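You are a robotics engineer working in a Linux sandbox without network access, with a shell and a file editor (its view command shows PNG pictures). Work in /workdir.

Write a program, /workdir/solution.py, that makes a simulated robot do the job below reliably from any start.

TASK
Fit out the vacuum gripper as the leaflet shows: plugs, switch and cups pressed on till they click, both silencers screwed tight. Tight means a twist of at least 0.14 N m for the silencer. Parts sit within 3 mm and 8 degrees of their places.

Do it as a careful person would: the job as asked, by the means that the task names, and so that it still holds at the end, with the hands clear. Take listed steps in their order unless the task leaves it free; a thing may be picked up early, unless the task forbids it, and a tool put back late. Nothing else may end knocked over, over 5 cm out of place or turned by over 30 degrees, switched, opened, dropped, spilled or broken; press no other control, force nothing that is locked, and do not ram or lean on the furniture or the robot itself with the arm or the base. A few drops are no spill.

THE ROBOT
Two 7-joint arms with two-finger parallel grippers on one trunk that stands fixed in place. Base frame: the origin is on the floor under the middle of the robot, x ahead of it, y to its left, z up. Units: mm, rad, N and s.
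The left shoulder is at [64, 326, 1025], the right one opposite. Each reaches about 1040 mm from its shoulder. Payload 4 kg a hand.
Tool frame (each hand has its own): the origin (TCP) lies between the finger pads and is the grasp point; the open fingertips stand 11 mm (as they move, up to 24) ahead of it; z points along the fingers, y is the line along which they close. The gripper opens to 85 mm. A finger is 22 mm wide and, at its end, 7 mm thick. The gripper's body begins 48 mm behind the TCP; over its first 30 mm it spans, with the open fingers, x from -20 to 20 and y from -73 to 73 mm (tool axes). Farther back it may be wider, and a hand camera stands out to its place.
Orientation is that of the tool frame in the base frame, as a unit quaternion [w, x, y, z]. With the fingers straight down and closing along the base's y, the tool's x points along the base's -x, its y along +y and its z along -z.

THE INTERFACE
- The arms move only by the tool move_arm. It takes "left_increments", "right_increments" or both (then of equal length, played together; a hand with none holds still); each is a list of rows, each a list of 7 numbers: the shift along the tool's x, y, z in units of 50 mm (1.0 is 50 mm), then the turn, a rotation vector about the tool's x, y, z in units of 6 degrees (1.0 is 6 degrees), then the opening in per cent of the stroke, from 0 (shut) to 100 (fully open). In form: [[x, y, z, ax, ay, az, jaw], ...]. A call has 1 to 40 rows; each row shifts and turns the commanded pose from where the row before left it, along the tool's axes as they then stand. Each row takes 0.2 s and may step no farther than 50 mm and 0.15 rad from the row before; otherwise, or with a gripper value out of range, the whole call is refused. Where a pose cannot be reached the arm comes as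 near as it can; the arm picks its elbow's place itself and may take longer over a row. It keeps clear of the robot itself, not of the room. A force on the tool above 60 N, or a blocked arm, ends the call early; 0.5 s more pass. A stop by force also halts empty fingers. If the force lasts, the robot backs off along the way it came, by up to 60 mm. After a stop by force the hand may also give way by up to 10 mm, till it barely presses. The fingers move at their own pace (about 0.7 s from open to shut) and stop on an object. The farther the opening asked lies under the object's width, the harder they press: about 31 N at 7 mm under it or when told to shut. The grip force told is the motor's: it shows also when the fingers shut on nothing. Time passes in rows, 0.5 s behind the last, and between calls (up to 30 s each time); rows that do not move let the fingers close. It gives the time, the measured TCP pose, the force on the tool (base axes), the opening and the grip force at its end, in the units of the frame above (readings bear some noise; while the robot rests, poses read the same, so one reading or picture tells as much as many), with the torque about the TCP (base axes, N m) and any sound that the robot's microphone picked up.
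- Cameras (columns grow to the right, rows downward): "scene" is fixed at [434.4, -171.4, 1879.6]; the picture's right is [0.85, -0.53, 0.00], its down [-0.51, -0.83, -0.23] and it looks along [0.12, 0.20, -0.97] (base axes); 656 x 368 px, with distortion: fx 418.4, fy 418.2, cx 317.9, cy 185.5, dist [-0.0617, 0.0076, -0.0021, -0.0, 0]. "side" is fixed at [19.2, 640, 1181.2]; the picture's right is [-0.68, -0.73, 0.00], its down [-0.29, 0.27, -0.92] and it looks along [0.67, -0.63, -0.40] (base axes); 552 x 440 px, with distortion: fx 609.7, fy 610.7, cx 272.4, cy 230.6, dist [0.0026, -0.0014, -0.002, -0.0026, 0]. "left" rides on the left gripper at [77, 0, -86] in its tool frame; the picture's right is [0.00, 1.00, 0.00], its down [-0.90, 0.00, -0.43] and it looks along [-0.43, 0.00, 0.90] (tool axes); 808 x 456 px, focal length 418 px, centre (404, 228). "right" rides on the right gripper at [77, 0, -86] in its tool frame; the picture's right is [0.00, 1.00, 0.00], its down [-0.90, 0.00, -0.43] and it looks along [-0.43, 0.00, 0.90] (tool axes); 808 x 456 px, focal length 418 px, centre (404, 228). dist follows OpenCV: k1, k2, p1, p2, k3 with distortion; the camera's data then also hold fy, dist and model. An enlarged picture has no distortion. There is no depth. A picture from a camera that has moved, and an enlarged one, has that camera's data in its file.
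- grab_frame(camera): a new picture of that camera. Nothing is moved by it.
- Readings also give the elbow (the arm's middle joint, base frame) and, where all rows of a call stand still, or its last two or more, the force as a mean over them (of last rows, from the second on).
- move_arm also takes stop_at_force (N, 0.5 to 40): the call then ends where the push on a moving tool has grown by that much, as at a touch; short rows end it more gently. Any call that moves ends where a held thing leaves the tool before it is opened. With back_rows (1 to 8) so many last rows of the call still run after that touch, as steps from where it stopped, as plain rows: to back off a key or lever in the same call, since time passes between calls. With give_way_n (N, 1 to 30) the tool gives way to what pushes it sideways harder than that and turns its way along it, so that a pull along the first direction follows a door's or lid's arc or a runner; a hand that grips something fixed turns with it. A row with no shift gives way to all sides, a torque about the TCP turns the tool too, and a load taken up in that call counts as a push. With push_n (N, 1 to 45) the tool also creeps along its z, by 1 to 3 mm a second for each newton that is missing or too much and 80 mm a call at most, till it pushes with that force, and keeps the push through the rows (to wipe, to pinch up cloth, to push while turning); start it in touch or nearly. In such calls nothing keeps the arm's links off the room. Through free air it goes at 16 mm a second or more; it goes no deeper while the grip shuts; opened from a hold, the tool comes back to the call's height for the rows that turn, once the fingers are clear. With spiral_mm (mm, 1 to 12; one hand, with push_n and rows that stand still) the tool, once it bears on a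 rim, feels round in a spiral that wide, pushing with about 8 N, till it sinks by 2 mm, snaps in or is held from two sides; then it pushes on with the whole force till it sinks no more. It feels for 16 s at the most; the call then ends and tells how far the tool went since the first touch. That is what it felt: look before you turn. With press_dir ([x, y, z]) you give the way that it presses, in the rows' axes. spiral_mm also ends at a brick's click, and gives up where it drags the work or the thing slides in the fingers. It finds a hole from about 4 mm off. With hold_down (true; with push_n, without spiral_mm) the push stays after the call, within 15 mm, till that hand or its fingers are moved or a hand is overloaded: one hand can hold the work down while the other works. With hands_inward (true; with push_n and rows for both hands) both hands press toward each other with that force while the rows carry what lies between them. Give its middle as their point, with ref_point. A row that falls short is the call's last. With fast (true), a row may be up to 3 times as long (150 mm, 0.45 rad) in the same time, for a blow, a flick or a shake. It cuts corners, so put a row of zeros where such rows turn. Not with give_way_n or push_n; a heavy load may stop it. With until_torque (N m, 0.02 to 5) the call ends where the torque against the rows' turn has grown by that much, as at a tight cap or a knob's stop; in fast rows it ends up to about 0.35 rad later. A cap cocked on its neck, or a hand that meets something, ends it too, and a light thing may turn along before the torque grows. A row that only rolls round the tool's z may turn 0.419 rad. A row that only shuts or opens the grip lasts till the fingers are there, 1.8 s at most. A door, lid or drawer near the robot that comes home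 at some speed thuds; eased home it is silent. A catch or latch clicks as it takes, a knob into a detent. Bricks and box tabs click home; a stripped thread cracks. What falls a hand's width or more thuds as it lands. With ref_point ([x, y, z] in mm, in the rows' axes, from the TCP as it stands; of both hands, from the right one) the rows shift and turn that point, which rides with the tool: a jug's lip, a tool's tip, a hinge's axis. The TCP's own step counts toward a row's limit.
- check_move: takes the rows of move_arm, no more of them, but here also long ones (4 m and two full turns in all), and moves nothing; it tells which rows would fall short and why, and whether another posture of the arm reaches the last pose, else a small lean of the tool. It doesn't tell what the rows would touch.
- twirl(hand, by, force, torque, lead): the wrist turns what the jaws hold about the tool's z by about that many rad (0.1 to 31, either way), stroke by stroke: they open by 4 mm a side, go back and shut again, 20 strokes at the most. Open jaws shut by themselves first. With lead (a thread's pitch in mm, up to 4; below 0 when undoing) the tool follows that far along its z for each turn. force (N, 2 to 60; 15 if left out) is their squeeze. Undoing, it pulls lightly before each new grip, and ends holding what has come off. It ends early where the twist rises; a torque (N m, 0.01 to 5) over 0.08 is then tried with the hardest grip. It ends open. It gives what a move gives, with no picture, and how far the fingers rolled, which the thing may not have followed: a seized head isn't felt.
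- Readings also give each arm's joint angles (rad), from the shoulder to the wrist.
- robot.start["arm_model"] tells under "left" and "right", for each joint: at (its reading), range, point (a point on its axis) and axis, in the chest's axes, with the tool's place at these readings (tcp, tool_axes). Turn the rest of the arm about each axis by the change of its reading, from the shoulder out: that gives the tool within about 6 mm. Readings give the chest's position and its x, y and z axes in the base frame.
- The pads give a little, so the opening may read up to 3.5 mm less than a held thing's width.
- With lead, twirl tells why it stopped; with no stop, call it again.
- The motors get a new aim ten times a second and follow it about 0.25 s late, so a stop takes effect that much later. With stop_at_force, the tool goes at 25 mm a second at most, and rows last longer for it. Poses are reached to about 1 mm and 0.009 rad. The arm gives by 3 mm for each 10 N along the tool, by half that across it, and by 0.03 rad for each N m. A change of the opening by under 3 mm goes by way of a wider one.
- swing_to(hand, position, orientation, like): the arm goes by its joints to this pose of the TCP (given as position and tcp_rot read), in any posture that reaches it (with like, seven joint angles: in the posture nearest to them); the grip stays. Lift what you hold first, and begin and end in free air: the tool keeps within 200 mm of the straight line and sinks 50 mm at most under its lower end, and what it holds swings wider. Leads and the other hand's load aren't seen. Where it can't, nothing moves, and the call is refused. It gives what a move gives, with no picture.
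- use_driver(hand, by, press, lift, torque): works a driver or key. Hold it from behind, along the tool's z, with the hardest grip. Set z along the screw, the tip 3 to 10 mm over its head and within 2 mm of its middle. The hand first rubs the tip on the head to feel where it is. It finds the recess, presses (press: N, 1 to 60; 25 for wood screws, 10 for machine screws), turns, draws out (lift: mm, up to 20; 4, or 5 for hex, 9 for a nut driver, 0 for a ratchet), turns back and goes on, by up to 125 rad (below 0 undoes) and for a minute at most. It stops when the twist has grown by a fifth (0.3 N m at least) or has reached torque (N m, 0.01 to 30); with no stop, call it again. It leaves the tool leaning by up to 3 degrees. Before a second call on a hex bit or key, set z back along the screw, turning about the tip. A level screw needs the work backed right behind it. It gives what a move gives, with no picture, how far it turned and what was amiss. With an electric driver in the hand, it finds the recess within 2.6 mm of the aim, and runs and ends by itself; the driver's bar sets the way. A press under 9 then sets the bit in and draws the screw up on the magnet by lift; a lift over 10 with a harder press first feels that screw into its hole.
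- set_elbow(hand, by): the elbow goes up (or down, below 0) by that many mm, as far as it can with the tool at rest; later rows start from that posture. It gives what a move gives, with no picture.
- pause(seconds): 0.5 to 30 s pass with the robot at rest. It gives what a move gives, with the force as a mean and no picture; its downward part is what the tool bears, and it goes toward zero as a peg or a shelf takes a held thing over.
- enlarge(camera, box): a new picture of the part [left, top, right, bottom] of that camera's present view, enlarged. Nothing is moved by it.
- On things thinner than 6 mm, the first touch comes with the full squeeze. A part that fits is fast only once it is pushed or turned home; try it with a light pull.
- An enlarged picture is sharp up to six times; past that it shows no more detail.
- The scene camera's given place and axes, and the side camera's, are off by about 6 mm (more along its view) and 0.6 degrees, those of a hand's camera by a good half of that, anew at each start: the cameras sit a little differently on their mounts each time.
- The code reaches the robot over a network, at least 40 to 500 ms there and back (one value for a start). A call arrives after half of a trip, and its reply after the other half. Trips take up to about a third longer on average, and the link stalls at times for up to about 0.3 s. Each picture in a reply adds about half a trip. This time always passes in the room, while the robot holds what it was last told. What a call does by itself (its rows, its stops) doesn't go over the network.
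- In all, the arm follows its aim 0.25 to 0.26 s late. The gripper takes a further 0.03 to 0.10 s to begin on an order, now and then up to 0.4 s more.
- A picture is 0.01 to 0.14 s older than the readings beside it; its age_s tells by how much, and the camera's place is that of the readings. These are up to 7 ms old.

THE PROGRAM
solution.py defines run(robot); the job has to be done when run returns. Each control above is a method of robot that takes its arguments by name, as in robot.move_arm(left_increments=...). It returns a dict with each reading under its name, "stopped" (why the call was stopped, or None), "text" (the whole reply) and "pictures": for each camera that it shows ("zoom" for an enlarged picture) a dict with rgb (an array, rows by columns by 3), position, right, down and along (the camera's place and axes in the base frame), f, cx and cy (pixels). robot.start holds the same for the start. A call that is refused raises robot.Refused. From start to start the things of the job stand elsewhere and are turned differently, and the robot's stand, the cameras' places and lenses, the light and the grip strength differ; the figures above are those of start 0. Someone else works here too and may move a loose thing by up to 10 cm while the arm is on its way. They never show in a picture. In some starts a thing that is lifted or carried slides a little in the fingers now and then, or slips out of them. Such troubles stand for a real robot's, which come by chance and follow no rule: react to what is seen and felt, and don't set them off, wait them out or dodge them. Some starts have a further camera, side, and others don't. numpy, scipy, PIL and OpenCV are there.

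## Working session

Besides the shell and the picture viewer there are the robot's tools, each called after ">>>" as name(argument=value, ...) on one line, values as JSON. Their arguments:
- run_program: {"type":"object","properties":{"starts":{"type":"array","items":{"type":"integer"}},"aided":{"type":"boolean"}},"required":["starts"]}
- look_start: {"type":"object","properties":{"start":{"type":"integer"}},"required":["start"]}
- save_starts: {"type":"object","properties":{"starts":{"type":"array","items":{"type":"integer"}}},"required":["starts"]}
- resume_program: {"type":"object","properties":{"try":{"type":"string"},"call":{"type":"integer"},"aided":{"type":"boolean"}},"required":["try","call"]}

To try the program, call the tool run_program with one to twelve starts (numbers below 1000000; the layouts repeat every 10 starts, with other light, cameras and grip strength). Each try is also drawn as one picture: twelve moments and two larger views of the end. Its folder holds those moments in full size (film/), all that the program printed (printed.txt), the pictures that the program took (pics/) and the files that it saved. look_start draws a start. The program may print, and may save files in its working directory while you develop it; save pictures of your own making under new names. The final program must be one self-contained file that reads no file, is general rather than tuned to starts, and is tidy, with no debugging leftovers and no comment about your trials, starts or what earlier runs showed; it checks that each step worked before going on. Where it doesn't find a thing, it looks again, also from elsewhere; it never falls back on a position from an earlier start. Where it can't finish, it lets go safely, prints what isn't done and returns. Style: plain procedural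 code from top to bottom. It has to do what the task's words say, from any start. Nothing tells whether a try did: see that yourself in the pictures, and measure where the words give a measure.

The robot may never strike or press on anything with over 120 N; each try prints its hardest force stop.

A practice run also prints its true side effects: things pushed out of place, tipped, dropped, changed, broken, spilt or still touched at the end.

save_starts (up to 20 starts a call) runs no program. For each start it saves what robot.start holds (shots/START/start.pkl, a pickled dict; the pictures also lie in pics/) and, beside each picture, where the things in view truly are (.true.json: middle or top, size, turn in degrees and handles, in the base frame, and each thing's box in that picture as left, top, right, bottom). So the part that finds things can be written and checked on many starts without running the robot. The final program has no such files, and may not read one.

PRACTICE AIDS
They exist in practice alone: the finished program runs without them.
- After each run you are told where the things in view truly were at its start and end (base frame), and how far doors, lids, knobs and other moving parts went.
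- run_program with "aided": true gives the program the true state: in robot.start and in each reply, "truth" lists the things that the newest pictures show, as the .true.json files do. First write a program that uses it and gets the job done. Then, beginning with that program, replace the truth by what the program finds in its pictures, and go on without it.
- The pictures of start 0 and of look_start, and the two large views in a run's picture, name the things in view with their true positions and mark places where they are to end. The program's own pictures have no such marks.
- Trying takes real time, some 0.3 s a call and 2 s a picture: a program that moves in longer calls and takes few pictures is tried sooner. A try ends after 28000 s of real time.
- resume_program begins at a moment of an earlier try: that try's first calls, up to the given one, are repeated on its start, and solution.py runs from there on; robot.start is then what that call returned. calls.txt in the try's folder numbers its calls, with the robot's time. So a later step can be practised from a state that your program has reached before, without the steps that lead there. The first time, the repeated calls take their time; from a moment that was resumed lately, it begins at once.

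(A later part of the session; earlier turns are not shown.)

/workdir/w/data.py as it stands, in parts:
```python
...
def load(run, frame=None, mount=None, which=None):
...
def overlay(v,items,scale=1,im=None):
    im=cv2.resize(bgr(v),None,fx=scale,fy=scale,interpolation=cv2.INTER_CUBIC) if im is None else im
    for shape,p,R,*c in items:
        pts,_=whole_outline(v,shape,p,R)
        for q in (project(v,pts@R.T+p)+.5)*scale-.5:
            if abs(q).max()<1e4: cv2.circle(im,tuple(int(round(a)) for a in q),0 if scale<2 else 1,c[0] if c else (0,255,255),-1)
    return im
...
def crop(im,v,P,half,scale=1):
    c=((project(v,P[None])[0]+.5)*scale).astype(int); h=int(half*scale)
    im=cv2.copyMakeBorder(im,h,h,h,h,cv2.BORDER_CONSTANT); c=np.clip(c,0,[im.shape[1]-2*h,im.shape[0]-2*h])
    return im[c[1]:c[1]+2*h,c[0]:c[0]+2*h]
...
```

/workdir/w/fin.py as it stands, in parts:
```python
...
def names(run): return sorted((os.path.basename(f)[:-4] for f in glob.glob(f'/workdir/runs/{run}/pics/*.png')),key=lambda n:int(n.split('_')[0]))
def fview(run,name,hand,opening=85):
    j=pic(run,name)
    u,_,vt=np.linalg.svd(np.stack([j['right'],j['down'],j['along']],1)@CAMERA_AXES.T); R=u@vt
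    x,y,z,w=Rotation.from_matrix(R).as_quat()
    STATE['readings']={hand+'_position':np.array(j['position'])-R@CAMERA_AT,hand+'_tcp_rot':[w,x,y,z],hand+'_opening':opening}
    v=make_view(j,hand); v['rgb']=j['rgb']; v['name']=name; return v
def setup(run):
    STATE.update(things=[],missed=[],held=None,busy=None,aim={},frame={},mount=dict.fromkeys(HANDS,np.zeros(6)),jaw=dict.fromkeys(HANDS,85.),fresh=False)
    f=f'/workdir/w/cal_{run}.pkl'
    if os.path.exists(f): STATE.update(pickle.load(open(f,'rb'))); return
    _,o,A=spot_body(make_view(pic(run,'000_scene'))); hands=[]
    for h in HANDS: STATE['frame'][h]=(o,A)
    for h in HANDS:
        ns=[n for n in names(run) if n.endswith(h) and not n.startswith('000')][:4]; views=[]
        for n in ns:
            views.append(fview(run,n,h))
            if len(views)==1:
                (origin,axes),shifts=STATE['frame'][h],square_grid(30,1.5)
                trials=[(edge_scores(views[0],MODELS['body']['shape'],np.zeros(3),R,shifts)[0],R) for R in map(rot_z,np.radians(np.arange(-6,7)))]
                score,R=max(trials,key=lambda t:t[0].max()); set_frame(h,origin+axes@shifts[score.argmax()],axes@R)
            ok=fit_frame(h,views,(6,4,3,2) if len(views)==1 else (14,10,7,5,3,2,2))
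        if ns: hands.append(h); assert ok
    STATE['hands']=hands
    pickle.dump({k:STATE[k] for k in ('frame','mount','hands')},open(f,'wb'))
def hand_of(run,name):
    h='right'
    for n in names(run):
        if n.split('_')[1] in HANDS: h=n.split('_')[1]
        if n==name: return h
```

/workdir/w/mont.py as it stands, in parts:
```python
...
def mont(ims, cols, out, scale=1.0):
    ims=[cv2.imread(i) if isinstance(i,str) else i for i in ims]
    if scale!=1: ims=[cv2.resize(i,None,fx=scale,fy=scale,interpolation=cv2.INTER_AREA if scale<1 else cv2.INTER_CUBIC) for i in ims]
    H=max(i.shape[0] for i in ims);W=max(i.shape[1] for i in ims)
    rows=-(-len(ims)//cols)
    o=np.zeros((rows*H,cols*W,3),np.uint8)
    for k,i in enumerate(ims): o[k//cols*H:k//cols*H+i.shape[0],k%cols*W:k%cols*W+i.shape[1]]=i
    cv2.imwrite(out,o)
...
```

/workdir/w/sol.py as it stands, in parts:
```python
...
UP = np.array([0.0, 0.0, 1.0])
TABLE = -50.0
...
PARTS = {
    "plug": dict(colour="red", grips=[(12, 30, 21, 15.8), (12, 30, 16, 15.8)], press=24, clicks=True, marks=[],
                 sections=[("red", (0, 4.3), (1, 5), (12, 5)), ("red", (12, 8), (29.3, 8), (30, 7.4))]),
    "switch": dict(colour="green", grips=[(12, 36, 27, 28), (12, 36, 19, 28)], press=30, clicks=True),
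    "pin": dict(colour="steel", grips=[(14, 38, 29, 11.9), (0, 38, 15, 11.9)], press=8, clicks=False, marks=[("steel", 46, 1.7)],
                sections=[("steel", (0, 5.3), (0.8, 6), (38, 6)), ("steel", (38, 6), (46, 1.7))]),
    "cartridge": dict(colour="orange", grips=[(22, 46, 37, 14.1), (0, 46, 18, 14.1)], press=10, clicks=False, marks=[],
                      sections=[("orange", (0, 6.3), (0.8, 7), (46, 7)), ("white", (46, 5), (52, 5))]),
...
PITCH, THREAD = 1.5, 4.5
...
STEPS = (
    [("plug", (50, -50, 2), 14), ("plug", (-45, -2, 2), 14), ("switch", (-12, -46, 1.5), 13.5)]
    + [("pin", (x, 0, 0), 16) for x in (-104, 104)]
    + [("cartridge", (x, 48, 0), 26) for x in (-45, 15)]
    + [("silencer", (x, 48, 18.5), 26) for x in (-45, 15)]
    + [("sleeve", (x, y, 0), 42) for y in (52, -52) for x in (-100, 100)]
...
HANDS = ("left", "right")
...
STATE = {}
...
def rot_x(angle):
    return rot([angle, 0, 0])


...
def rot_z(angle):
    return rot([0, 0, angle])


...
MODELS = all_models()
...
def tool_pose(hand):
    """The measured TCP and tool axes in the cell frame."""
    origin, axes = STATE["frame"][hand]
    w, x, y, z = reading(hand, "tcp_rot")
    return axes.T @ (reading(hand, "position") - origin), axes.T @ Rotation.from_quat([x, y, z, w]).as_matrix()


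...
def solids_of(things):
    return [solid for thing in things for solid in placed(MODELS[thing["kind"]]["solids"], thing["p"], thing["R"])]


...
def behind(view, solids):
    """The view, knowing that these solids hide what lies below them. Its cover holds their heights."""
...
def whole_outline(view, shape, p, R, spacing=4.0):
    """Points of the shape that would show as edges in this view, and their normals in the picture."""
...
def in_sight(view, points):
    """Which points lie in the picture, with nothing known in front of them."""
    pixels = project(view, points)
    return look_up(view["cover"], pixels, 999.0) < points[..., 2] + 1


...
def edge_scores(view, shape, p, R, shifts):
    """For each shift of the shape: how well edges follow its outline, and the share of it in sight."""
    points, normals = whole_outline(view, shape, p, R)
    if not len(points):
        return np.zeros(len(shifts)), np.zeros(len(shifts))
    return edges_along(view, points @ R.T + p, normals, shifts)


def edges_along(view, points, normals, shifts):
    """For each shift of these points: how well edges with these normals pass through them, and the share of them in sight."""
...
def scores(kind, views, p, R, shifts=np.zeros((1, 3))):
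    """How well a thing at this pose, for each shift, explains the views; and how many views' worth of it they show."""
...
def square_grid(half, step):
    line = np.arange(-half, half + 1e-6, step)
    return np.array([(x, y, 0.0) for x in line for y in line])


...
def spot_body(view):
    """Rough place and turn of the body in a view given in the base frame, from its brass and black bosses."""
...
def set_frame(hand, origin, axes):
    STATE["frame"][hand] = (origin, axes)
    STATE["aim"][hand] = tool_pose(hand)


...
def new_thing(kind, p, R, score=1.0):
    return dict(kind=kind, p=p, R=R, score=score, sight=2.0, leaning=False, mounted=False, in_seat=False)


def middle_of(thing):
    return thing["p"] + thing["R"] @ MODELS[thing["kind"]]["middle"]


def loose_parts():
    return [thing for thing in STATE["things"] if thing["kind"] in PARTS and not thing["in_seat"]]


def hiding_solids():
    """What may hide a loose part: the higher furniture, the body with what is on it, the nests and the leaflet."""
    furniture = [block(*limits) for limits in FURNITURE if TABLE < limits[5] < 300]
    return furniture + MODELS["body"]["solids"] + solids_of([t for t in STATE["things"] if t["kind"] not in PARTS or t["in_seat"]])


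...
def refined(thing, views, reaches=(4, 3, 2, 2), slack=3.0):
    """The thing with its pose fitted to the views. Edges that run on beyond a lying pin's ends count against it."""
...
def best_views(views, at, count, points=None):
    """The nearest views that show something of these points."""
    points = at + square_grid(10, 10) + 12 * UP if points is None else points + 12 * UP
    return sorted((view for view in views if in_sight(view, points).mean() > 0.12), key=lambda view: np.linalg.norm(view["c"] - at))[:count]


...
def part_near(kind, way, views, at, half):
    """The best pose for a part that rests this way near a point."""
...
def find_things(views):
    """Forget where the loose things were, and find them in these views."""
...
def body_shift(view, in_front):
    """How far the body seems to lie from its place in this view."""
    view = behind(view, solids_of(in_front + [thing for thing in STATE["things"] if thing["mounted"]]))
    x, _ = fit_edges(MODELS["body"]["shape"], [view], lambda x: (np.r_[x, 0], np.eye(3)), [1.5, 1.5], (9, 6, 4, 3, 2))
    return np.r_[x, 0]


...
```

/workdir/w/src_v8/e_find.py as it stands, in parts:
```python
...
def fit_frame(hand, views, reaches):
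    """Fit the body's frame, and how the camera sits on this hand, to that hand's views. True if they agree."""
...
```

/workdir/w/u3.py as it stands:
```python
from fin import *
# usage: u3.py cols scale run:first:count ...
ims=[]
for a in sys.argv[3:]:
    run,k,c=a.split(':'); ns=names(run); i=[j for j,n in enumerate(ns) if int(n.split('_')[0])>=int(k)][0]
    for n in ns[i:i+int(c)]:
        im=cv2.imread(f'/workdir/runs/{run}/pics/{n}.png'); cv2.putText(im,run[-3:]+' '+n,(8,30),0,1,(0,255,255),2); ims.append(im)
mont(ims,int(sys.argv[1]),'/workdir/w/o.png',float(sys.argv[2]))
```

View /workdir/w/o.png

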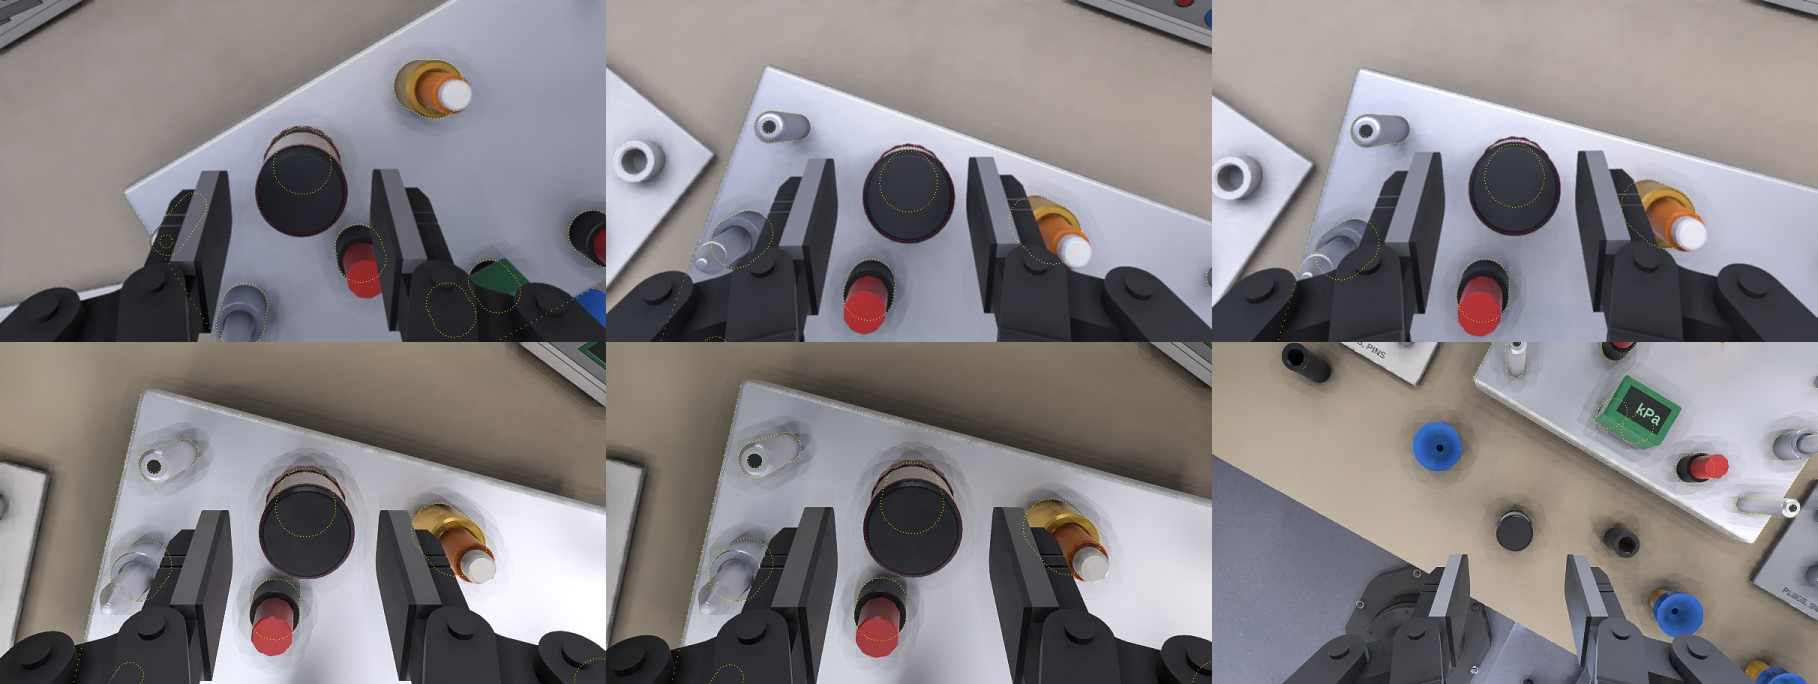

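```bash
cd /workdir/w; cat ../src/e_find.py; cat > v14.py <<'E'
from fin import *
def mounted(n):
    STATE['things']=[dict(new_thing(k,np.array(s,float)-THREAD*UP*(k=='silencer'),np.eye(3)),mounted=True,in_seat=True) for k,s,_ in STEPS[:n]]
for run,checks in (('030_start213',['365_zoom','510_zoom']),('030_start222',['350_zoom','355_zoom'])):
    setup(run); ns=[n for n in names(run) if not n.startswith('000')]; ns=ns[:[i for i,n in enumerate(ns) if 'zoom' in n][0]-1]
    views=[fview(run,n,n.split('_')[1]) for n in ns if n.split('_')[1] in HANDS]
    print(run,len(views))
    for h in HANDS: print(' first',h,STATE['frame'][h][0],STATE['mount'][h])
    for upto in (16,24,26):
        if upto>len(views)+1: break
        for h in STATE['hands']:
            fit_frame(h,[v for v in views[:upto] if v['hand']==h],(4,3,2,2)); print(' ',upto,h,STATE['frame'][h][0],STATE['mount'][h])
    mounted(7)
    for n in checks:
        h=hand_of(run,n); v=fview(run,n,h,40); seat=np.array([-45,48,18.5]); th=new_thing('silencer',seat,np.eye(3))
        sh=body_shift(v,[th]); vb=behind(v,MODELS['body']['solids']+solids_of([t for t in STATE['things'] if np.linalg.norm((t['p']-seat)[:2])>1]))
        r=np.arange(-2.5,8.5,.5); sc=scores('silencer',[vb],seat+sh,np.eye(3),np.outer(r,UP))[0]
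        print(n,h,'cam',(v['c']-seat).round(),'shift',sh,'best',r[sc.argmax()],sc, tool_pose(h)[0])
E
time python3 v14.py
```

```text
# ---------------------------------------------------------------- finding the body

def spot_body(view):
    """Rough place and turn of the body in a view given in the base frame, from its brass and black bosses."""
    scale = view["f"] / (view["c"][2] - PLATE_HEIGHT)
    logs = np.log(cv2.GaussianBlur(brightness(view), (0, 0), 4 * scale) + 8)
    yellow = (logs[..., 0] + logs[..., 1]) / 2 - logs[..., 2] - np.abs(logs[..., 0] - logs[..., 1] - 0.15) / 2
    light = logs.mean(2)
    relief = yellow - cv2.GaussianBlur(yellow, (0, 0), 15 * scale)
    size = 2 * int(10 * scale) + 1
    rows, columns = np.nonzero((relief == cv2.dilate(relief, np.ones((size, size)))) & (relief > 0.05))
    order = np.argsort(-relief[rows, columns])[:40]
    brass, black = (np.array([(x, y, 0.67 * h) for x, y, _, h, _, c in BOSSES if c == colour]) for colour in ("brass", "black"))
    bare = np.array([(x, y, 0) for x, y in ((-75, 20), (-72, -25), (-15, 20), (-5, -10), (25, -15), (24, -48),
                                            (60, 10), (60, 45), (-55, -50), (-15, 52))])
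    turns = np.array([rot_z(a) for a in np.radians(np.arange(0, 360, 2))])
    best = (0.0, None, None)
    for seed in on_plane(view, np.c_[columns[order], rows[order]], PLATE_HEIGHT + brass[0, 2]):
        for at in seed + square_grid(4, 4):
            on_brass, on_black, on_bare = (project(view, (points - brass[0]) @ turns.transpose(0, 2, 1) + at)
                                           for points in (brass, black, bare))
            bare_yellow, bare_light = look_up(yellow, on_bare, np.nan), look_up(light, on_bare, np.nan)
            yellower = np.minimum(look_up(yellow, on_brass, np.nan) - np.median(bare_yellow, 1)[:, None], 0.5)
            darker = np.minimum(np.median(bare_light, 1)[:, None] - look_up(light, on_black, np.nan), 0.8)
            score = np.nan_to_num(2 * yellower.min(1) + darker.mean(1) + darker.min(1) - 4 * bare_yellow.std(1) - bare_light.std(1))
            k = score.argmax()
            if score[k] > best[0]:
                best = (score[k], at - turns[k] @ brass[0], turns[k])
    return best


def set_frame(hand, origin, axes):
    STATE["frame"][hand] = (origin, axes)
    STATE["aim"][hand] = tool_pose(hand)


def body_guesses():
    """Rough frames of the body: from the scene camera, then from the hands as they turn round."""
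    yield spot_body(make_view(STATE["robot"].start["pictures"]["scene"]))
    yield spot_body(make_view(call("grab_frame", camera="scene")["pictures"]["scene"]))
    for bearing, hand in itertools.product((0, 0.6, -0.6, 1.2), HANDS):
        bearing *= 1 if hand == "left" else -1
        set_frame(hand, np.zeros(3), np.eye(3))
        if swing(hand, shoulder(hand) + rot_z(bearing) @ [560, 0, 140], tool_axes(bearing, 0.55)):
            view = take_view(hand)
            swing(hand, *rest_pose(hand))
            yield spot_body(view)


def aim_camera(hands, target, eye, heading=None):
    """Bring a hand camera near to eye, looking at target. Gives the hand, or None.

    heading is the wanted turn of the picture about the line of sight, from the arm's easiest.
    """
    solids, balls, options = obstacles(), hand_balls(85), []
    for hand in hands:
        outward = unit((target - shoulder_in_cell(hand)) * [1, 1, 0])
        for back, roll in itertools.product(range(-120, 281, 40), np.radians(np.arange(-120, 121, 15))):
            at = eye - back * outward
            along = unit(target - at)
            right = unit(np.cross(along, rot_z(roll) @ outward))
            R = np.stack([right, np.cross(along, right), along], 1) @ CAMERA_AXES.T
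            p = at - R @ CAMERA_AT
            cost = strain(hand, p, R) + abs(back) / 40 + (hand != STATE["busy"]) * 1.5
            cost += 3 * abs(right[1]) if heading is None else 2 * abs(roll - heading)
            options.append((cost, hand, p, R))
    tries = 0
    for cost, hand, p, R in sorted(options, key=lambda option: option[0]):
        if np.isinf(cost) or tries == 3:
            break
        if clearance(hand, p, R, balls, solids) > 25:
            tries += 1
            if travel(hand, p, R):
                return hand
    return None


def fit_frame(hand, views, reaches):
    """Fit the body's frame, and how the camera sits on this hand, to that hand's views. True if they agree."""
    origin, axes = STATE["frame"][hand]

    def frame(x):
        return np.r_[origin[:2] + x[:2], PLATE_HEIGHT + x[2]], axes @ rot_z(x[3] / 1000)

    def arrange(x):
        for view in views:
            place_camera(view, frame(x), x[4:])
        return np.zeros(3), np.eye(3)

    x = np.r_[0, 0, origin[2] - PLATE_HEIGHT, 0, STATE["mount"][hand]]
    x, met = fit_edges(MODELS["body"]["shape"], views, arrange, [5, 5, 0.7, 20, 3, 3, 3, 5, 5, 5], reaches, x)
    if met > 0.5:
        STATE["mount"][hand] = x[4:]
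        set_frame(hand, *frame(x))
    for view in views:
        place_camera(view, STATE["frame"][hand], STATE["mount"][hand])
    return met > 0.5


def calibrate(hand):
    """Look at the body from several sides, and fit this hand's frame to it. Gives the views."""
    views = []
    for heading, eye in ((0, (0, -30, 270)), (0.8, (150, -60, 230)), (-0.8, (-150, -60, 230)), (-1.5, (0, -90, 200))):
        if not aim_camera([hand], np.zeros(3), np.array(eye, float), heading):
            continue
        views.append(take_view(hand))
        if len(views) == 1:
            (origin, axes), shifts = STATE["frame"][hand], square_grid(30, 1.5)
            trials = [(edge_scores(views[0], MODELS["body"]["shape"], np.zeros(3), R, shifts)[0], R) for R in map(rot_z, np.radians(np.arange(-6, 7)))]
            score, R = max(trials, key=lambda trial: trial[0].max())
            set_frame(hand, origin + axes @ shifts[score.argmax()], axes @ R)
        if not fit_frame(hand, views, (6, 4, 3, 2) if len(views) == 1 else (14, 10, 7, 5, 3, 2, 2)):
            return []
    return views if len(views) > 1 else []


def find_body():
    """Settle the cell frame for each hand that can work there. Gives the views taken."""
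    for score, origin, axes in body_guesses():
        if score < 1.2:
            continue
        views, STATE["hands"] = [], []
        for hand in HANDS:
            set_frame(hand, origin, axes)
        for hand in sorted(HANDS, key=lambda hand: np.linalg.norm(shoulder_in_cell(hand))):
            if STATE["hands"]:
                if np.linalg.norm(shoulder_in_cell(hand)) > 940:
                    break
                set_frame(hand, *STATE["frame"][STATE["hands"][0]])
            taken = calibrate(hand) or calibrate(hand)
            if not taken:
                break
            views += taken
            STATE["hands"].append(hand)
        if views:
            return views
        if STATE["busy"]:
            park(STATE["busy"])
    return []
030_start213 24
 first left [719.91 -85.88 789.5 ] [ 0.81  0.32 -0.32  0.71 -2.45 -0.01]
 first right [719.36 -85.51 790.05] [-0.87 -1.79 -0.76  0.94 -0.48 -2.77]Traceback (most recent call last):
  File "/workdir/w/v14.py", line 12, in <module>
    fit_frame(h,[v for v in views[:upto] if v['hand']==h],(4,3,2,2)); print(' ',upto,h,STATE['frame'][h][0],STATE['mount'][h])
    ~~~~~~~~~^^^^^^^^^^^^^^^^^^^^^^^^^^^^^^^^^^^^^^^^^^^^^^^^^^^^^^^
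  File "/workdir/w/sol.py", line 940, in fit_frame
    set_frame(hand, *frame(x))
    ~~~~~~~~~^^^^^^^^^^^^^^^^^
  File "/workdir/w/sol.py", line 880, in set_frame
    STATE["aim"][hand] = tool_pose(hand)
                         ~~~~~~~~~^^^^^^
  File "/workdir/w/sol.py", line 318, in tool_pose
    w, x, y, z = reading(hand, "tcp_rot")
                 ~~~~~~~^^^^^^^^^^^^^^^^^
  File "/workdir/w/sol.py", line 312, in reading
    return STATE["readings"][hand + "_" + name]
           ~~~~~~~~~~~~~~~~~^^^^^^^^^^^^^^^^^^^
KeyError: 'left_tcp_rot'

real	0m1.397s
user	0m1.002s
sys	0m0.203s
```

```bash
cd /workdir/w; sed -i "s/    STATE\['readings'\]={hand+'_position'/    STATE['readings']={**STATE.get('readings',{}),hand+'_position'/" fin.py; time python3 v14.py; python3 u3.py 4 0.55 030_start225:234:8 030_start225:374:4
```

```text
030_start213 24
 first left [719.91 -85.88 789.5 ] [ 0.81  0.32 -0.32  0.71 -2.45 -0.01]
 first right [719.36 -85.51 790.05] [-0.87 -1.79 -0.76  0.94 -0.48 -2.77]
  16 left [719.89 -85.9  789.49] [ 0.21  0.29 -0.59  0.49  0.06 -0.05]
  16 right [719.12 -85.55 790.47] [-1.22 -1.   -1.91  3.97  0.63 -2.44]
  24 left [719.88 -85.9  789.49] [ 0.24  0.28 -0.6   0.43 -0.01 -0.06]
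  24 right [719.34 -85.55 790.02] [-1.29 -0.31 -1.82  6.28  0.18 -1.72]
365_zoom right cam [-11.  36. 186.] shift [-0.31  1.76  0.  ] best 6.5 [0.33 0.32 0.32 0.33 0.34 0.34 0.35 0.35 0.35 0.36 0.37 0.38 0.4  0.43 0.45 0.46 0.47 0.47 0.47 0.47 0.47 0.45] [-44.16  42.91  95.6 ]
510_zoom right cam [-10.  37. 185.] shift [0.02 1.6  0.  ] best 7.0 [0.29 0.3  0.3  0.3  0.3  0.31 0.31 0.32 0.32 0.33 0.34 0.35 0.37 0.39 0.41 0.42 0.42 0.43 0.44 0.45 0.45 0.43] [-43.13  43.86  94.4 ]
030_start222 16
 first left [719.42 -33.27 790.11] [ 2.86 -3.1  -8.18  6.57 -0.61  1.25]
 first right [720.31 -33.49 790.37] [-1.22  0.18 -4.57  9.1  -1.46 -6.61]
  16 left [719.37 -33.39 789.75] [ 2.73 -3.86 -8.    3.43  0.44  9.4 ]
  16 right [720.54 -33.7  790.32] [-0.33 -1.74 -3.53  0.91 -4.58 -0.48]
350_zoom left cam [ 23.  36. 192.] shift [0.31 0.08 0.  ] best 2.5 [0.67 0.72 0.76 0.79 0.8  0.82 0.83 0.84 0.85 0.85 0.85 0.84 0.81 0.75 0.67 0.6  0.55 0.52 0.49 0.47 0.45 0.42] [-47.45  43.94  95.48]
355_zoom left cam [ -5.  20. 192.] shift [ 0.76 -0.16  0.  ] best 3.0 [0.71 0.7  0.7  0.7  0.71 0.73 0.74 0.75 0.76 0.77 0.77 0.77 0.77 0.77 0.75 0.73 0.69 0.65 0.62 0.59 0.57 0.55] [-44.13  41.67  89.3 ]
real	0m2.340s
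user	0m2.343s
sys	0m0.180s
```

View /workdir/w/o.png

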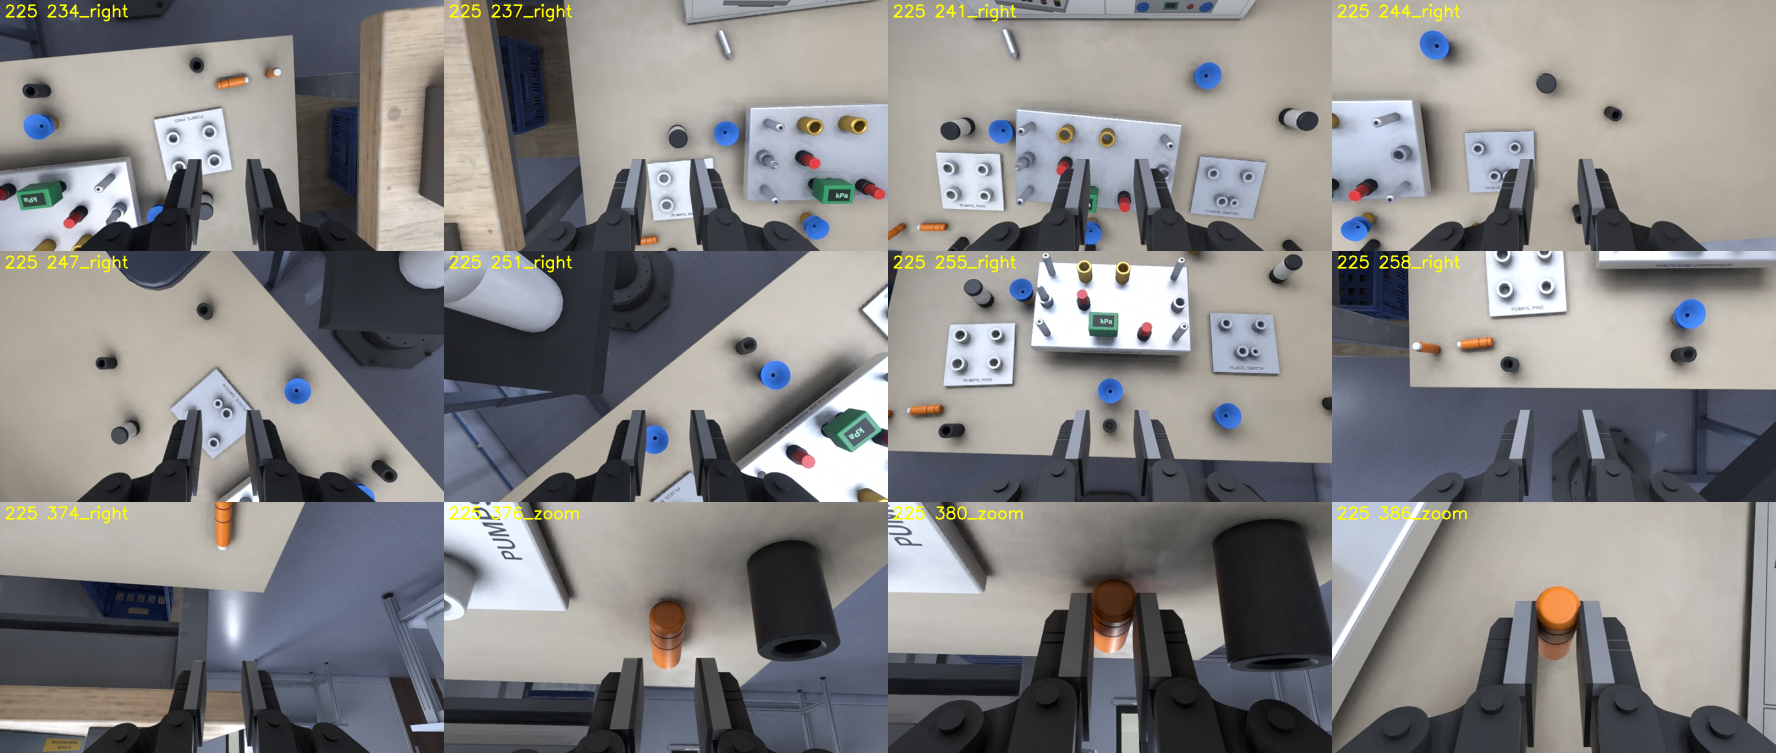

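```bash
cd /workdir/w; cat >> fin.py <<'E'
def refit(run):
    STATE['readings']={}; setup(run); ns=[n for n in names(run) if not n.startswith('000')]; ns=ns[:[i for i,n in enumerate(ns) if 'zoom' in n][0]-1]
    views=[fview(run,n,n.split('_')[1]) for n in ns if n.split('_')[1] in STATE['hands']]
    for h in STATE['hands']: fit_frame(h,[v for v in views if v['hand']==h],(4,3,2,2))
    return views
def mounted(n):
    STATE['things']=[dict(new_thing(k,np.array(s,float)-THREAD*UP*(k=='silencer'),np.eye(3)),mounted=True,in_seat=True) for k,s,_ in STEPS[:n]]
E
cat > v15.py <<'E'
from fin import *
cv2.setNumThreads(1)
out=[]
LAT=square_grid(3,0.5); RISES=np.arange(-4,14.1,0.5)
for run in sys.argv[2:]:
    try: refit(run)
    except Exception as e: print(run,repr(e)); continue
    groups=[]
    for n in names(run):
        if 'zoom' in n: groups[-1].append(n)
        else: groups.append([n])
    i=0
    for g in groups:
        if len(g)<5 or i>=len(STEPS): continue
        kind,seat,mouth=STEPS[i]; seat=np.array(seat,float); h=g[0].split('_')[1]
        if len(g)!=(7 if kind=='silencer' else 5) and not(run=='030_start213' and i==7): break
        for n,dz in [(g[4],0)]+([(g[5],0),(g[6],-THREAD)] if len(g)==7 else []):
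            v=fview(run,n,h,PARTS[kind]['grips'][0][3]+12); mounted(i); s=seat+dz*UP
            if np.linalg.norm((tool_pose(h)[0]-seat)[:2])>30: print('far',run,n); continue
            th=new_thing(kind,s,np.eye(3)); sh=body_shift(v,[th])
            vv=behind(v,solids_of([th]+STATE['things']))
            pts,nr=whole_outline(vv,MODELS['body']['shape'],np.zeros(3),np.eye(3)); ok=in_sight(vv,pts)
            G=square_grid(3,0.25); es=sum(edges_along(vv,pts[ok][k::4],nr[ok][k::4],G)[0] for k in range(4))/4
            vb=behind(v,MODELS['body']['solids']+solids_of([t for t in STATE['things'] if np.linalg.norm((t['p']-seat)[:2])>1]))
            sc=scores(kind,[vb],s,np.eye(3),(LAT[:,None]+np.outer(RISES,UP)).reshape(-1,3))[0].reshape(len(LAT),-1)
            s0=scores(kind,[vb],s+sh,np.eye(3),np.outer(RISES,UP))[0]
            out.append(dict(run=run,n=n,i=i,dz=dz,h=h,kind=kind,sh=sh,es=es,sc=sc,s0=s0,cam=v['c']-s))
        i+=1
    print(run,i,flush=True)
pickle.dump(out,open(sys.argv[1],'wb'))
E
(OMP_NUM_THREADS=1 timeout 170 python3 v15.py seatA.pkl 030_start213 030_start220 030_start221 030_start222 030_start224 030_start226 030_start227 030_start228 030_start229 027_start210 027_start212 027_start214 027_start216 027_start219 023_start200 023_start201 023_start203 023_start204 023_start206 023_start207 > a.txt 2>&1 &) 
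cat > v16.py <<'E'
from fin import *
import fin
run='030_start225'
print(names(run)[:24])
STATE.update(things=[],missed=[],held=None,busy=None,aim={},frame=dict.fromkeys(HANDS,(np.zeros(3),np.eye(3))),mount=dict.fromkeys(HANDS,np.zeros(6)),jaw=dict.fromkeys(HANDS,85.),fresh=False)
ns=[n for n in names(run) if n.endswith('right') and not n.startswith('000')]
sc,o,A=spot_body(fview(run,ns[1],'right')); print(sc,o)
h='right'; STATE['frame']=dict.fromkeys(HANDS,(o,A)); views=[]
for n in ns[2:6]:
    views.append(fview(run,n,h))
    if len(views)==1:
        (origin,axes),shifts=STATE['frame'][h],square_grid(30,1.5)
        trials=[(edge_scores(views[0],MODELS['body']['shape'],np.zeros(3),R,shifts)[0],R) for R in map(rot_z,np.radians(np.arange(-6,7)))]
        score,R=max(trials,key=lambda t:t[0].max()); set_frame(h,origin+axes@shifts[score.argmax()],axes@R)
    print(fit_frame(h,views,(6,4,3,2) if len(views)==1 else (14,10,7,5,3,2,2)))
views+=[fview(run,n,h) for n in ns[6:14]]; fit_frame(h,views,(4,3,2,2)); STATE['hands']=[h]
pickle.dump({k:STATE[k] for k in ('frame','mount','hands')},open(f'cal_{run}.pkl','wb'))
mounted(4); views=[fview(run,n,h) for n in ns if 234<=int(n[:3])<=258]
find_things(views)
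pickle.dump(STATE['things'],open('t225.pkl','wb'))
for t in loose_parts():
    if t['kind'] in('cartridge','pin'): print(t['kind'],middle_of(t),t['R'][:,2],t['score'],t['sight'])
E
time OMP_NUM_THREADS=1 python3 v16.py; sleep 25; cat a.txt
```

```text
['000_scene', '000_left', '000_right', '000_side', '007_scene', '010_left', '015_right', '020_left', '025_right', '032_right', '038_right', '046_right', '050_right', '054_right', '058_right', '061_right', '065_right', '069_right', '073_right', '079_right', '082_right', '087_right', '090_zoom', '095_zoom']
1.9563084 [ 516.51 -491.52  790.  ]
True
True
True
True
cartridge [-360.85 -182.07  -24.  ] [0. 0. 1.] 0.6373974910115094 2.8586309523809526
pin [-154.7  169.2  -44. ] [ 0.5  -0.86  0.  ] 0.5896460190392412 2.0
cartridge [-293.06 -173.05  -43.  ] [0.99 0.1  0.02] 0.5436319471503128 4.0
030_start213 8
far 030_start220 204_zoom
far 030_start220 236_zoom
far 030_start220 267_zoom
far 030_start220 295_zoom
far 030_start220 320_zoom
030_start220 7
030_start221 17
030_start222 8
far 030_start224 684_zoom
far 030_start224 722_zoom
far 030_start224 750_zoom
far 030_start224 777_zoom
030_start224 17
030_start226 17
030_start227 17
030_start228 17
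030_start229 17
027_start210 17
027_start212 17
027_start214 17
027_start216 17
027_start219 17
023_start200 17
023_start201 17
real	0m21.146s
user	0m20.710s
sys	0m0.324s
```

```bash
cd /workdir/w; cat > v17.py <<'E'
from fin import *
run='030_start225'; setup(run); h='right'
STATE['things']=pickle.load(open('t225.pkl','rb'))
t=[t for t in loose_parts() if t['kind']=='cartridge' and t['R'][2,2]<0.5][0]
ns=[n for n in names(run) if n.endswith('right') and 234<=int(n[:3])<=258]
views=[behind(fview(run,n,h),hiding_solids()) for n in ns]; views=best_views(views,middle_of(t),5)
ims=[]
for a in (0,np.pi):
    for along in (0,3,-3,6,-6):
        R=rot_z(a)@t['R']; r=refined(dict(t,p=middle_of(t)+R@(along*UP-MODELS['cartridge']['middle']),R=R),views)
        print(a,along,middle_of(r),round(r['score'],3))
        if along==0: ims+=[crop(overlay(v,[(MODELS['cartridge']['shape'],r['p'],r['R'])],3),v,middle_of(t),50,3) for v in views[:4]]
for n,op in (('394_right',26),('396_zoom',26)):
    v=fview(run,n,h,op); vz=fview(run,'400_zoom',h); at=np.r_[tool_pose(h)[0][:2],TABLE]
    for way in (np.eye(3),rot_x(np.pi)):
        r=refined(part_near('cartridge',way,[v],at,14),[v],(6,4,3,2)); print(n,way[2,2],middle_of(r),r['score'],r['sight'])
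        ims.append(crop(overlay(v,[(MODELS['cartridge']['shape'],r['p'],r['R'])],1),v,middle_of(r),150,1))
mont(ims,4,'/workdir/w/o.png',1)
E
python3 v17.py; cat > v18.py <<'E'
from fin import *
D=pickle.load(open('seatA.pkl','rb')); LAT=square_grid(3,0.5); RISES=np.arange(-4,14.1,0.5); z0=8; G=square_grid(3,0.25)
print(len(D))
rows=[]
for d in D:
    b=LAT[d['sc'][:,z0].argmax()]; g=G[d['es'].argmax()]; cur=RISES[3:][d['s0'][3:].argmax()]
    dist=np.linalg.norm(LAT-d['sh'],axis=1); res=[]
    for pen,tol in ((0.02,0.03),(0.04,0.03),(0.04,0.06),(0.08,0.05)):
        s=(d['sc']-pen*dist[:,None]**2).max(0)[3:]; res.append(RISES[3:][(s-tol/3*np.abs(RISES[3:])).argmax()])
    rows.append((np.linalg.norm(d['sh']-b),np.linalg.norm(g-b),np.linalg.norm(b),cur,*res))
    if cur>2.4 or rows[-1][0]>1.5 or max(res)>1.5: print(d['run'],d['n'],d['kind'],d['dz'],'sh',d['sh'][:2],'part',b[:2],'grid',g[:2],'cur',cur,round(d['s0'].max(),2),np.array(res),round(d['sc'][:,z0].max(),2))
r=np.array(rows); print(r.mean(0)); print(np.percentile(r,[50,90,99,100],axis=0))
E
python3 v18.py
```

```text
0 0 [-293.08 -173.1   -43.  ] 0.559
0 3 [-293.02 -173.09  -42.95] 0.559
0 -3 [-293.15 -173.12  -43.05] 0.552
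0 6 [-288.39 -172.64  -42.9 ] 0.395
0 -6 [-298.63 -173.66  -43.1 ] 0.363
3.141592653589793 0 [-294.41 -173.26  -43.  ] 0.345
3.141592653589793 3 [-298.58 -173.63  -42.95] 0.602
3.141592653589793 -3 [-289.96 -172.97  -43.05] 0.22
3.141592653589793 6 [-298.59 -173.65  -42.9 ] 0.62
3.141592653589793 -6 [-289.19 -173.01  -43.1 ] 0.22
394_right 1.0 [  0.47 137.44 -24.  ] 0.45993628129394826 1.0
394_right -1.0 [ -0.46 139.77 -24.  ] 0.7906066541644813 1.0
396_zoom 1.0 [  0.46 137.15 -24.  ] 0.4949013403046332 1.0
396_zoom -1.0 [ -1.19 141.12 -24.  ] 0.8253245255427006 1.0
373
030_start213 266_zoom pin 0 sh [ 0.17 -0.49] part [ 0.5 -1. ] grid [ 0.25 -0.5 ] cur 3.0 0.62 [0. 0. 0. 0.] 0.64
030_start213 303_zoom cartridge 0 sh [ 0.11 -0.52] part [ 0. -1.] grid [ 0.  -0.5] cur 2.5 0.8 [2. 2. 2. 2.] 0.74
030_start213 365_zoom silencer 0 sh [-0.3   1.77] part [ 0.  -0.5] grid [-0.25 -0.25] cur 7.0 0.47 [2.5 2.5 2.  4.5] 0.76
030_start221 486_zoom sleeve 0 sh [0.25 0.9 ] part [ 0.  -0.5] grid [ 0.5 -0.5] cur 1.5 0.48 [2. 2. 2. 2.] 0.83
030_start221 608_zoom cup 0 sh [-0.    0.94] part [ 0.5 -0.5] grid [0.5 0. ] cur 2.0 0.65 [0. 1. 0. 1.] 0.87
030_start222 323_zoom cartridge 0 sh [0.53 0.01] part [ 0.5 -0.5] grid [ 0.75 -0.25] cur 2.5 0.7 [1. 1. 1. 1.] 0.8
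030_start222 355_zoom silencer 0 sh [ 0.76 -0.15] part [1. 0.] grid [ 0.75 -0.25] cur 3.0 0.77 [2.  2.  1.5 1.5] 0.73
030_start222 427_zoom silencer -4.5 sh [ 0.67 -0.25] part [ 1.  -0.5] grid [ 0.5 -0.5] cur 3.5 0.71 [2.  2.  1.5 2. ] 0.71
030_start224 191_zoom switch 0 sh [-0.47 -0.11] part [-0.5 -2.5] grid [-0.5  -0.25] cur 1.5 0.71 [1.5 1.5 1.5 1.5] 0.66
030_start224 497_zoom silencer -4.5 sh [ 0.71 -0.22] part [1.  0.5] grid [ 0.75 -0.25] cur 0.5 0.77 [2. 1. 1. 1.] 0.79
030_start224 538_zoom sleeve 0 sh [ 1.13 -1.17] part [0.5 0.5] grid [ 1.25 -1.  ] cur -1.5 0.62 [ 0.5  0.5  0.5 -1.5] 0.8
030_start224 574_zoom sleeve 0 sh [ 0.29 -1.4 ] part [ 0.5 -0.5] grid [ 0.25 -1.25] cur 0.5 0.71 [ 2.   0.   0.  -0.5] 0.81
030_start224 636_zoom sleeve 0 sh [ 0.16 -0.39] part [ 0.5 -0.5] grid [ 0.25 -0.25] cur 5.0 0.81 [0.5 0.5 0.5 0.5] 0.87
030_start226 746_zoom cup 0 sh [-0.48  1.19] part [ 0.5 -0.5] grid [0.25 0.25] cur 2.5 0.67 [-0.5  1.5  0.5  1.5] 0.87
030_start227 574_zoom sleeve 0 sh [-0.4  -0.35] part [-0.5 -1. ] grid [-0.25 -1.  ] cur 1.0 0.89 [2.  1.5 1.5 1. ] 0.85
030_start228 491_zoom sleeve 0 sh [-0.93  0.91] part [ 0.  -0.5] grid [ 0.   -0.25] cur 3.5 0.82 [1.5 3.  1.5 3. ] 0.67
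030_start229 479_zoom sleeve 0 sh [ 1.76 -1.59] part [0. 0.] grid [0.5 0. ] cur -0.5 0.68 [-0.5 -0.5 -0.5  0. ] 0.85
030_start229 623_zoom cup 0 sh [ 0.55 -1.83] part [0.5 0. ] grid [0.5 0. ] cur -2.5 0.73 [-0.5 -2.5 -1.5 -2.5] 0.87
027_start210 132_zoom plug 0 sh [0.05 0.28] part [-1.5  0.5] grid [0.   0.25] cur 0.5 0.74 [0.  0.5 0.5 0.5] 0.78
027_start210 354_zoom silencer 0 sh [0.05 0.15] part [0.5 0. ] grid [0. 0.] cur 0.5 0.76 [3.  3.  0.  0.5] 0.75
027_start210 360_zoom silencer 0 sh [0.19 0.26] part [ 0.  -0.5] grid [0.   0.25] cur 3.5 0.84 [-1.   4.  -0.5  4. ] 0.79
027_start210 432_zoom silencer -4.5 sh [0.27 0.33] part [0. 0.] grid [0.25 0.25] cur 2.5 0.74 [3. 3. 3. 3.] 0.7
027_start210 462_zoom silencer 0 sh [0.26 0.29] part [0.5 0. ] grid [0.25 0.25] cur 1.5 0.79 [2. 2. 1. 1.] 0.76
027_start210 469_zoom silencer 0 sh [ 1.7  -2.72] part [ 2. -3.] grid [ 3. -3.] cur 3.0 0.76 [6. 6. 0. 0.] 0.76
027_start210 541_zoom silencer -4.5 sh [ 1.34 -2.86] part [ 2. -3.] grid [ 2.75 -3.  ] cur 5.0 0.83 [4. 4. 4. 4.] 0.77
027_start210 585_zoom sleeve 0 sh [ 0.38 -0.01] part [0.5 0. ] grid [ 0.25 -0.25] cur 2.5 0.8 [2. 2. 2. 2.] 0.66
027_start210 613_zoom sleeve 0 sh [0.1  0.12] part [ 0. -1.] grid [0. 0.] cur 2.0 0.77 [4.  3.  3.  1.5] 0.73
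027_start210 652_zoom sleeve 0 sh [-0.16  0.22] part [0.5 0. ] grid [-0.25  0.25] cur 1.5 0.75 [3.  1.5 1.5 1.5] 0.74
027_start210 682_zoom sleeve 0 sh [ 0.23 -0.21] part [-0.5 -1. ] grid [0.25 0.  ] cur 3.0 0.75 [4.5 4.5 4.5 2.5] 0.65
027_start212 356_zoom silencer 0 sh [ 0.15 -0.14] part [-0.5 -0.5] grid [0. 0.] cur 2.5 0.7 [2.5 2.5 2.5 2.5] 0.7
027_start212 432_zoom silencer -4.5 sh [ 0.11 -0.  ] part [-0.5 -0.5] grid [0. 0.] cur 2.0 0.71 [-0.5 -0.5 -0.5  2. ] 0.72
027_start212 580_zoom sleeve 0 sh [-0.02 -0.04] part [0.  0.5] grid [0.   0.25] cur 1.0 0.61 [2. 2. 0. 0.] 0.67
027_start214 444_zoom sleeve 0 sh [0.72 0.53] part [0.  0.5] grid [1.   0.25] cur 0.0 0.7 [2.5 1.  1.  0.5] 0.74
027_start214 470_zoom sleeve 0 sh [0.33 0.35] part [0.5 0. ] grid [0.25 0.25] cur 1.5 0.83 [2.5 2.5 2.5 1.5] 0.77
027_start214 522_zoom sleeve 0 sh [0.5  0.32] part [ 0.5 -0.5] grid [0.5  0.25] cur 1.5 0.69 [3. 2. 2. 2.] 0.7
027_start214 549_zoom sleeve 0 sh [ 0.28 -0.01] part [ 0.5 -0.5] grid [0.5 0. ] cur 4.5 0.77 [3.  3.  0.5 1. ] 0.76
023_start200 511_zoom silencer 0 sh [-0.11  0.17] part [-0.5  0.5] grid [0.   0.25] cur 1.0 0.69 [2.5 2.5 0.  0. ] 0.69
023_start200 517_zoom silencer 0 sh [-0.07  0.65] part [-0.5  0. ] grid [-0.25 -0.25] cur 3.5 0.67 [1.5 1.5 0.  1. ] 0.69
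023_start200 603_zoom silencer -4.5 sh [-0.15 -0.17] part [-0.5  0. ] grid [-0.25 -0.25] cur 1.5 0.72 [2.  2.  1.  1.5] 0.71
023_start200 639_zoom silencer 0 sh [-0.09  0.04] part [0. 0.] grid [0. 0.] cur 1.0 0.72 [2. 2. 0. 0.] 0.72
023_start200 646_zoom silencer 0 sh [-0.55  1.53] part [1.5 3. ] grid [-0.25  3.  ] cur -1.5 0.23 [0. 0. 0. 0.] 0.3
023_start200 725_zoom silencer -4.5 sh [-0.78  1.67] part [2. 3.] grid [-1.25  1.5 ] cur 0.0 0.19 [0.5 0.5 0.  0. ] 0.27
023_start200 755_zoom sleeve 0 sh [-0.25 -0.03] part [0.  0.5] grid [-0.25  0.  ] cur 2.0 0.69 [2. 2. 1. 1.] 0.7
023_start200 963_zoom cup 0 sh [1.14 0.27] part [-0.5  0. ] grid [-0.25  0.5 ] cur 1.5 0.5 [0.5 0.5 0.  0. ] 0.84
023_start201 171_zoom plug 0 sh [ 0.19 -0.24] part [-0.5 -2. ] grid [ 0.25 -0.25] cur 0.5 0.84 [0.5 0.5 0.5 0.5] 0.9
023_start203 313_zoom silencer 0 sh [0.06 0.09] part [0. 0.] grid [0. 0.] cur 0.0 0.8 [2.5 0.  0.  0. ] 0.79
023_start203 519_zoom sleeve 0 sh [-0.1  -0.51] part [ 0.5 -0.5] grid [ 0.   -0.25] cur 1.5 0.61 [2. 2. 1. 1.] 0.72
023_start203 548_zoom sleeve 0 sh [-0.14  0.08] part [ 0.  -0.5] grid [ 0.   -0.25] cur 2.0 0.84 [3.  3.  1.5 2. ] 0.74
023_start203 575_zoom sleeve 0 sh [-0.07  0.09] part [-0.5  0. ] grid [0. 0.] cur 2.0 0.6 [2.5 0.5 0.5 0.5] 0.77
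023_start204 242_zoom switch 0 sh [-0.05  0.18] part [ 0.  -1.5] grid [0. 0.] cur 1.0 0.72 [1.5 1.5 1.5 1.5] 0.72
023_start204 909_zoom sleeve 0 sh [ 0.22 -0.05] part [0.5 0. ] grid [0.25 0.  ] cur 4.5 0.87 [2.  2.  1.5 1.5] 0.85
023_start206 587_zoom sleeve 0 sh [ 0.35 -0.6 ] part [ 0.  -0.5] grid [ 0.  -0.5] cur -0.5 0.66 [2.5 0.  0.  0. ] 0.77
023_start207 598_zoom sleeve 0 sh [ 0.26 -0.09] part [ 0.5 -0.5] grid [0. 0.] cur 0.5 0.83 [2. 1. 1. 1.] 0.8
[0.52 0.46 0.64 0.3  0.36 0.31 0.19 0.21]
[[0.4  0.35 0.5  0.   0.   0.   0.   0.  ]
 [1.08 0.88 1.12 1.5  1.5  1.5  1.   1.  ]
 [2.31 1.7  2.77 4.5  3.28 3.28 2.64 3.  ]
 [3.08 3.58 3.61 7.   6.   6.   4.5  4.5 ]]
```

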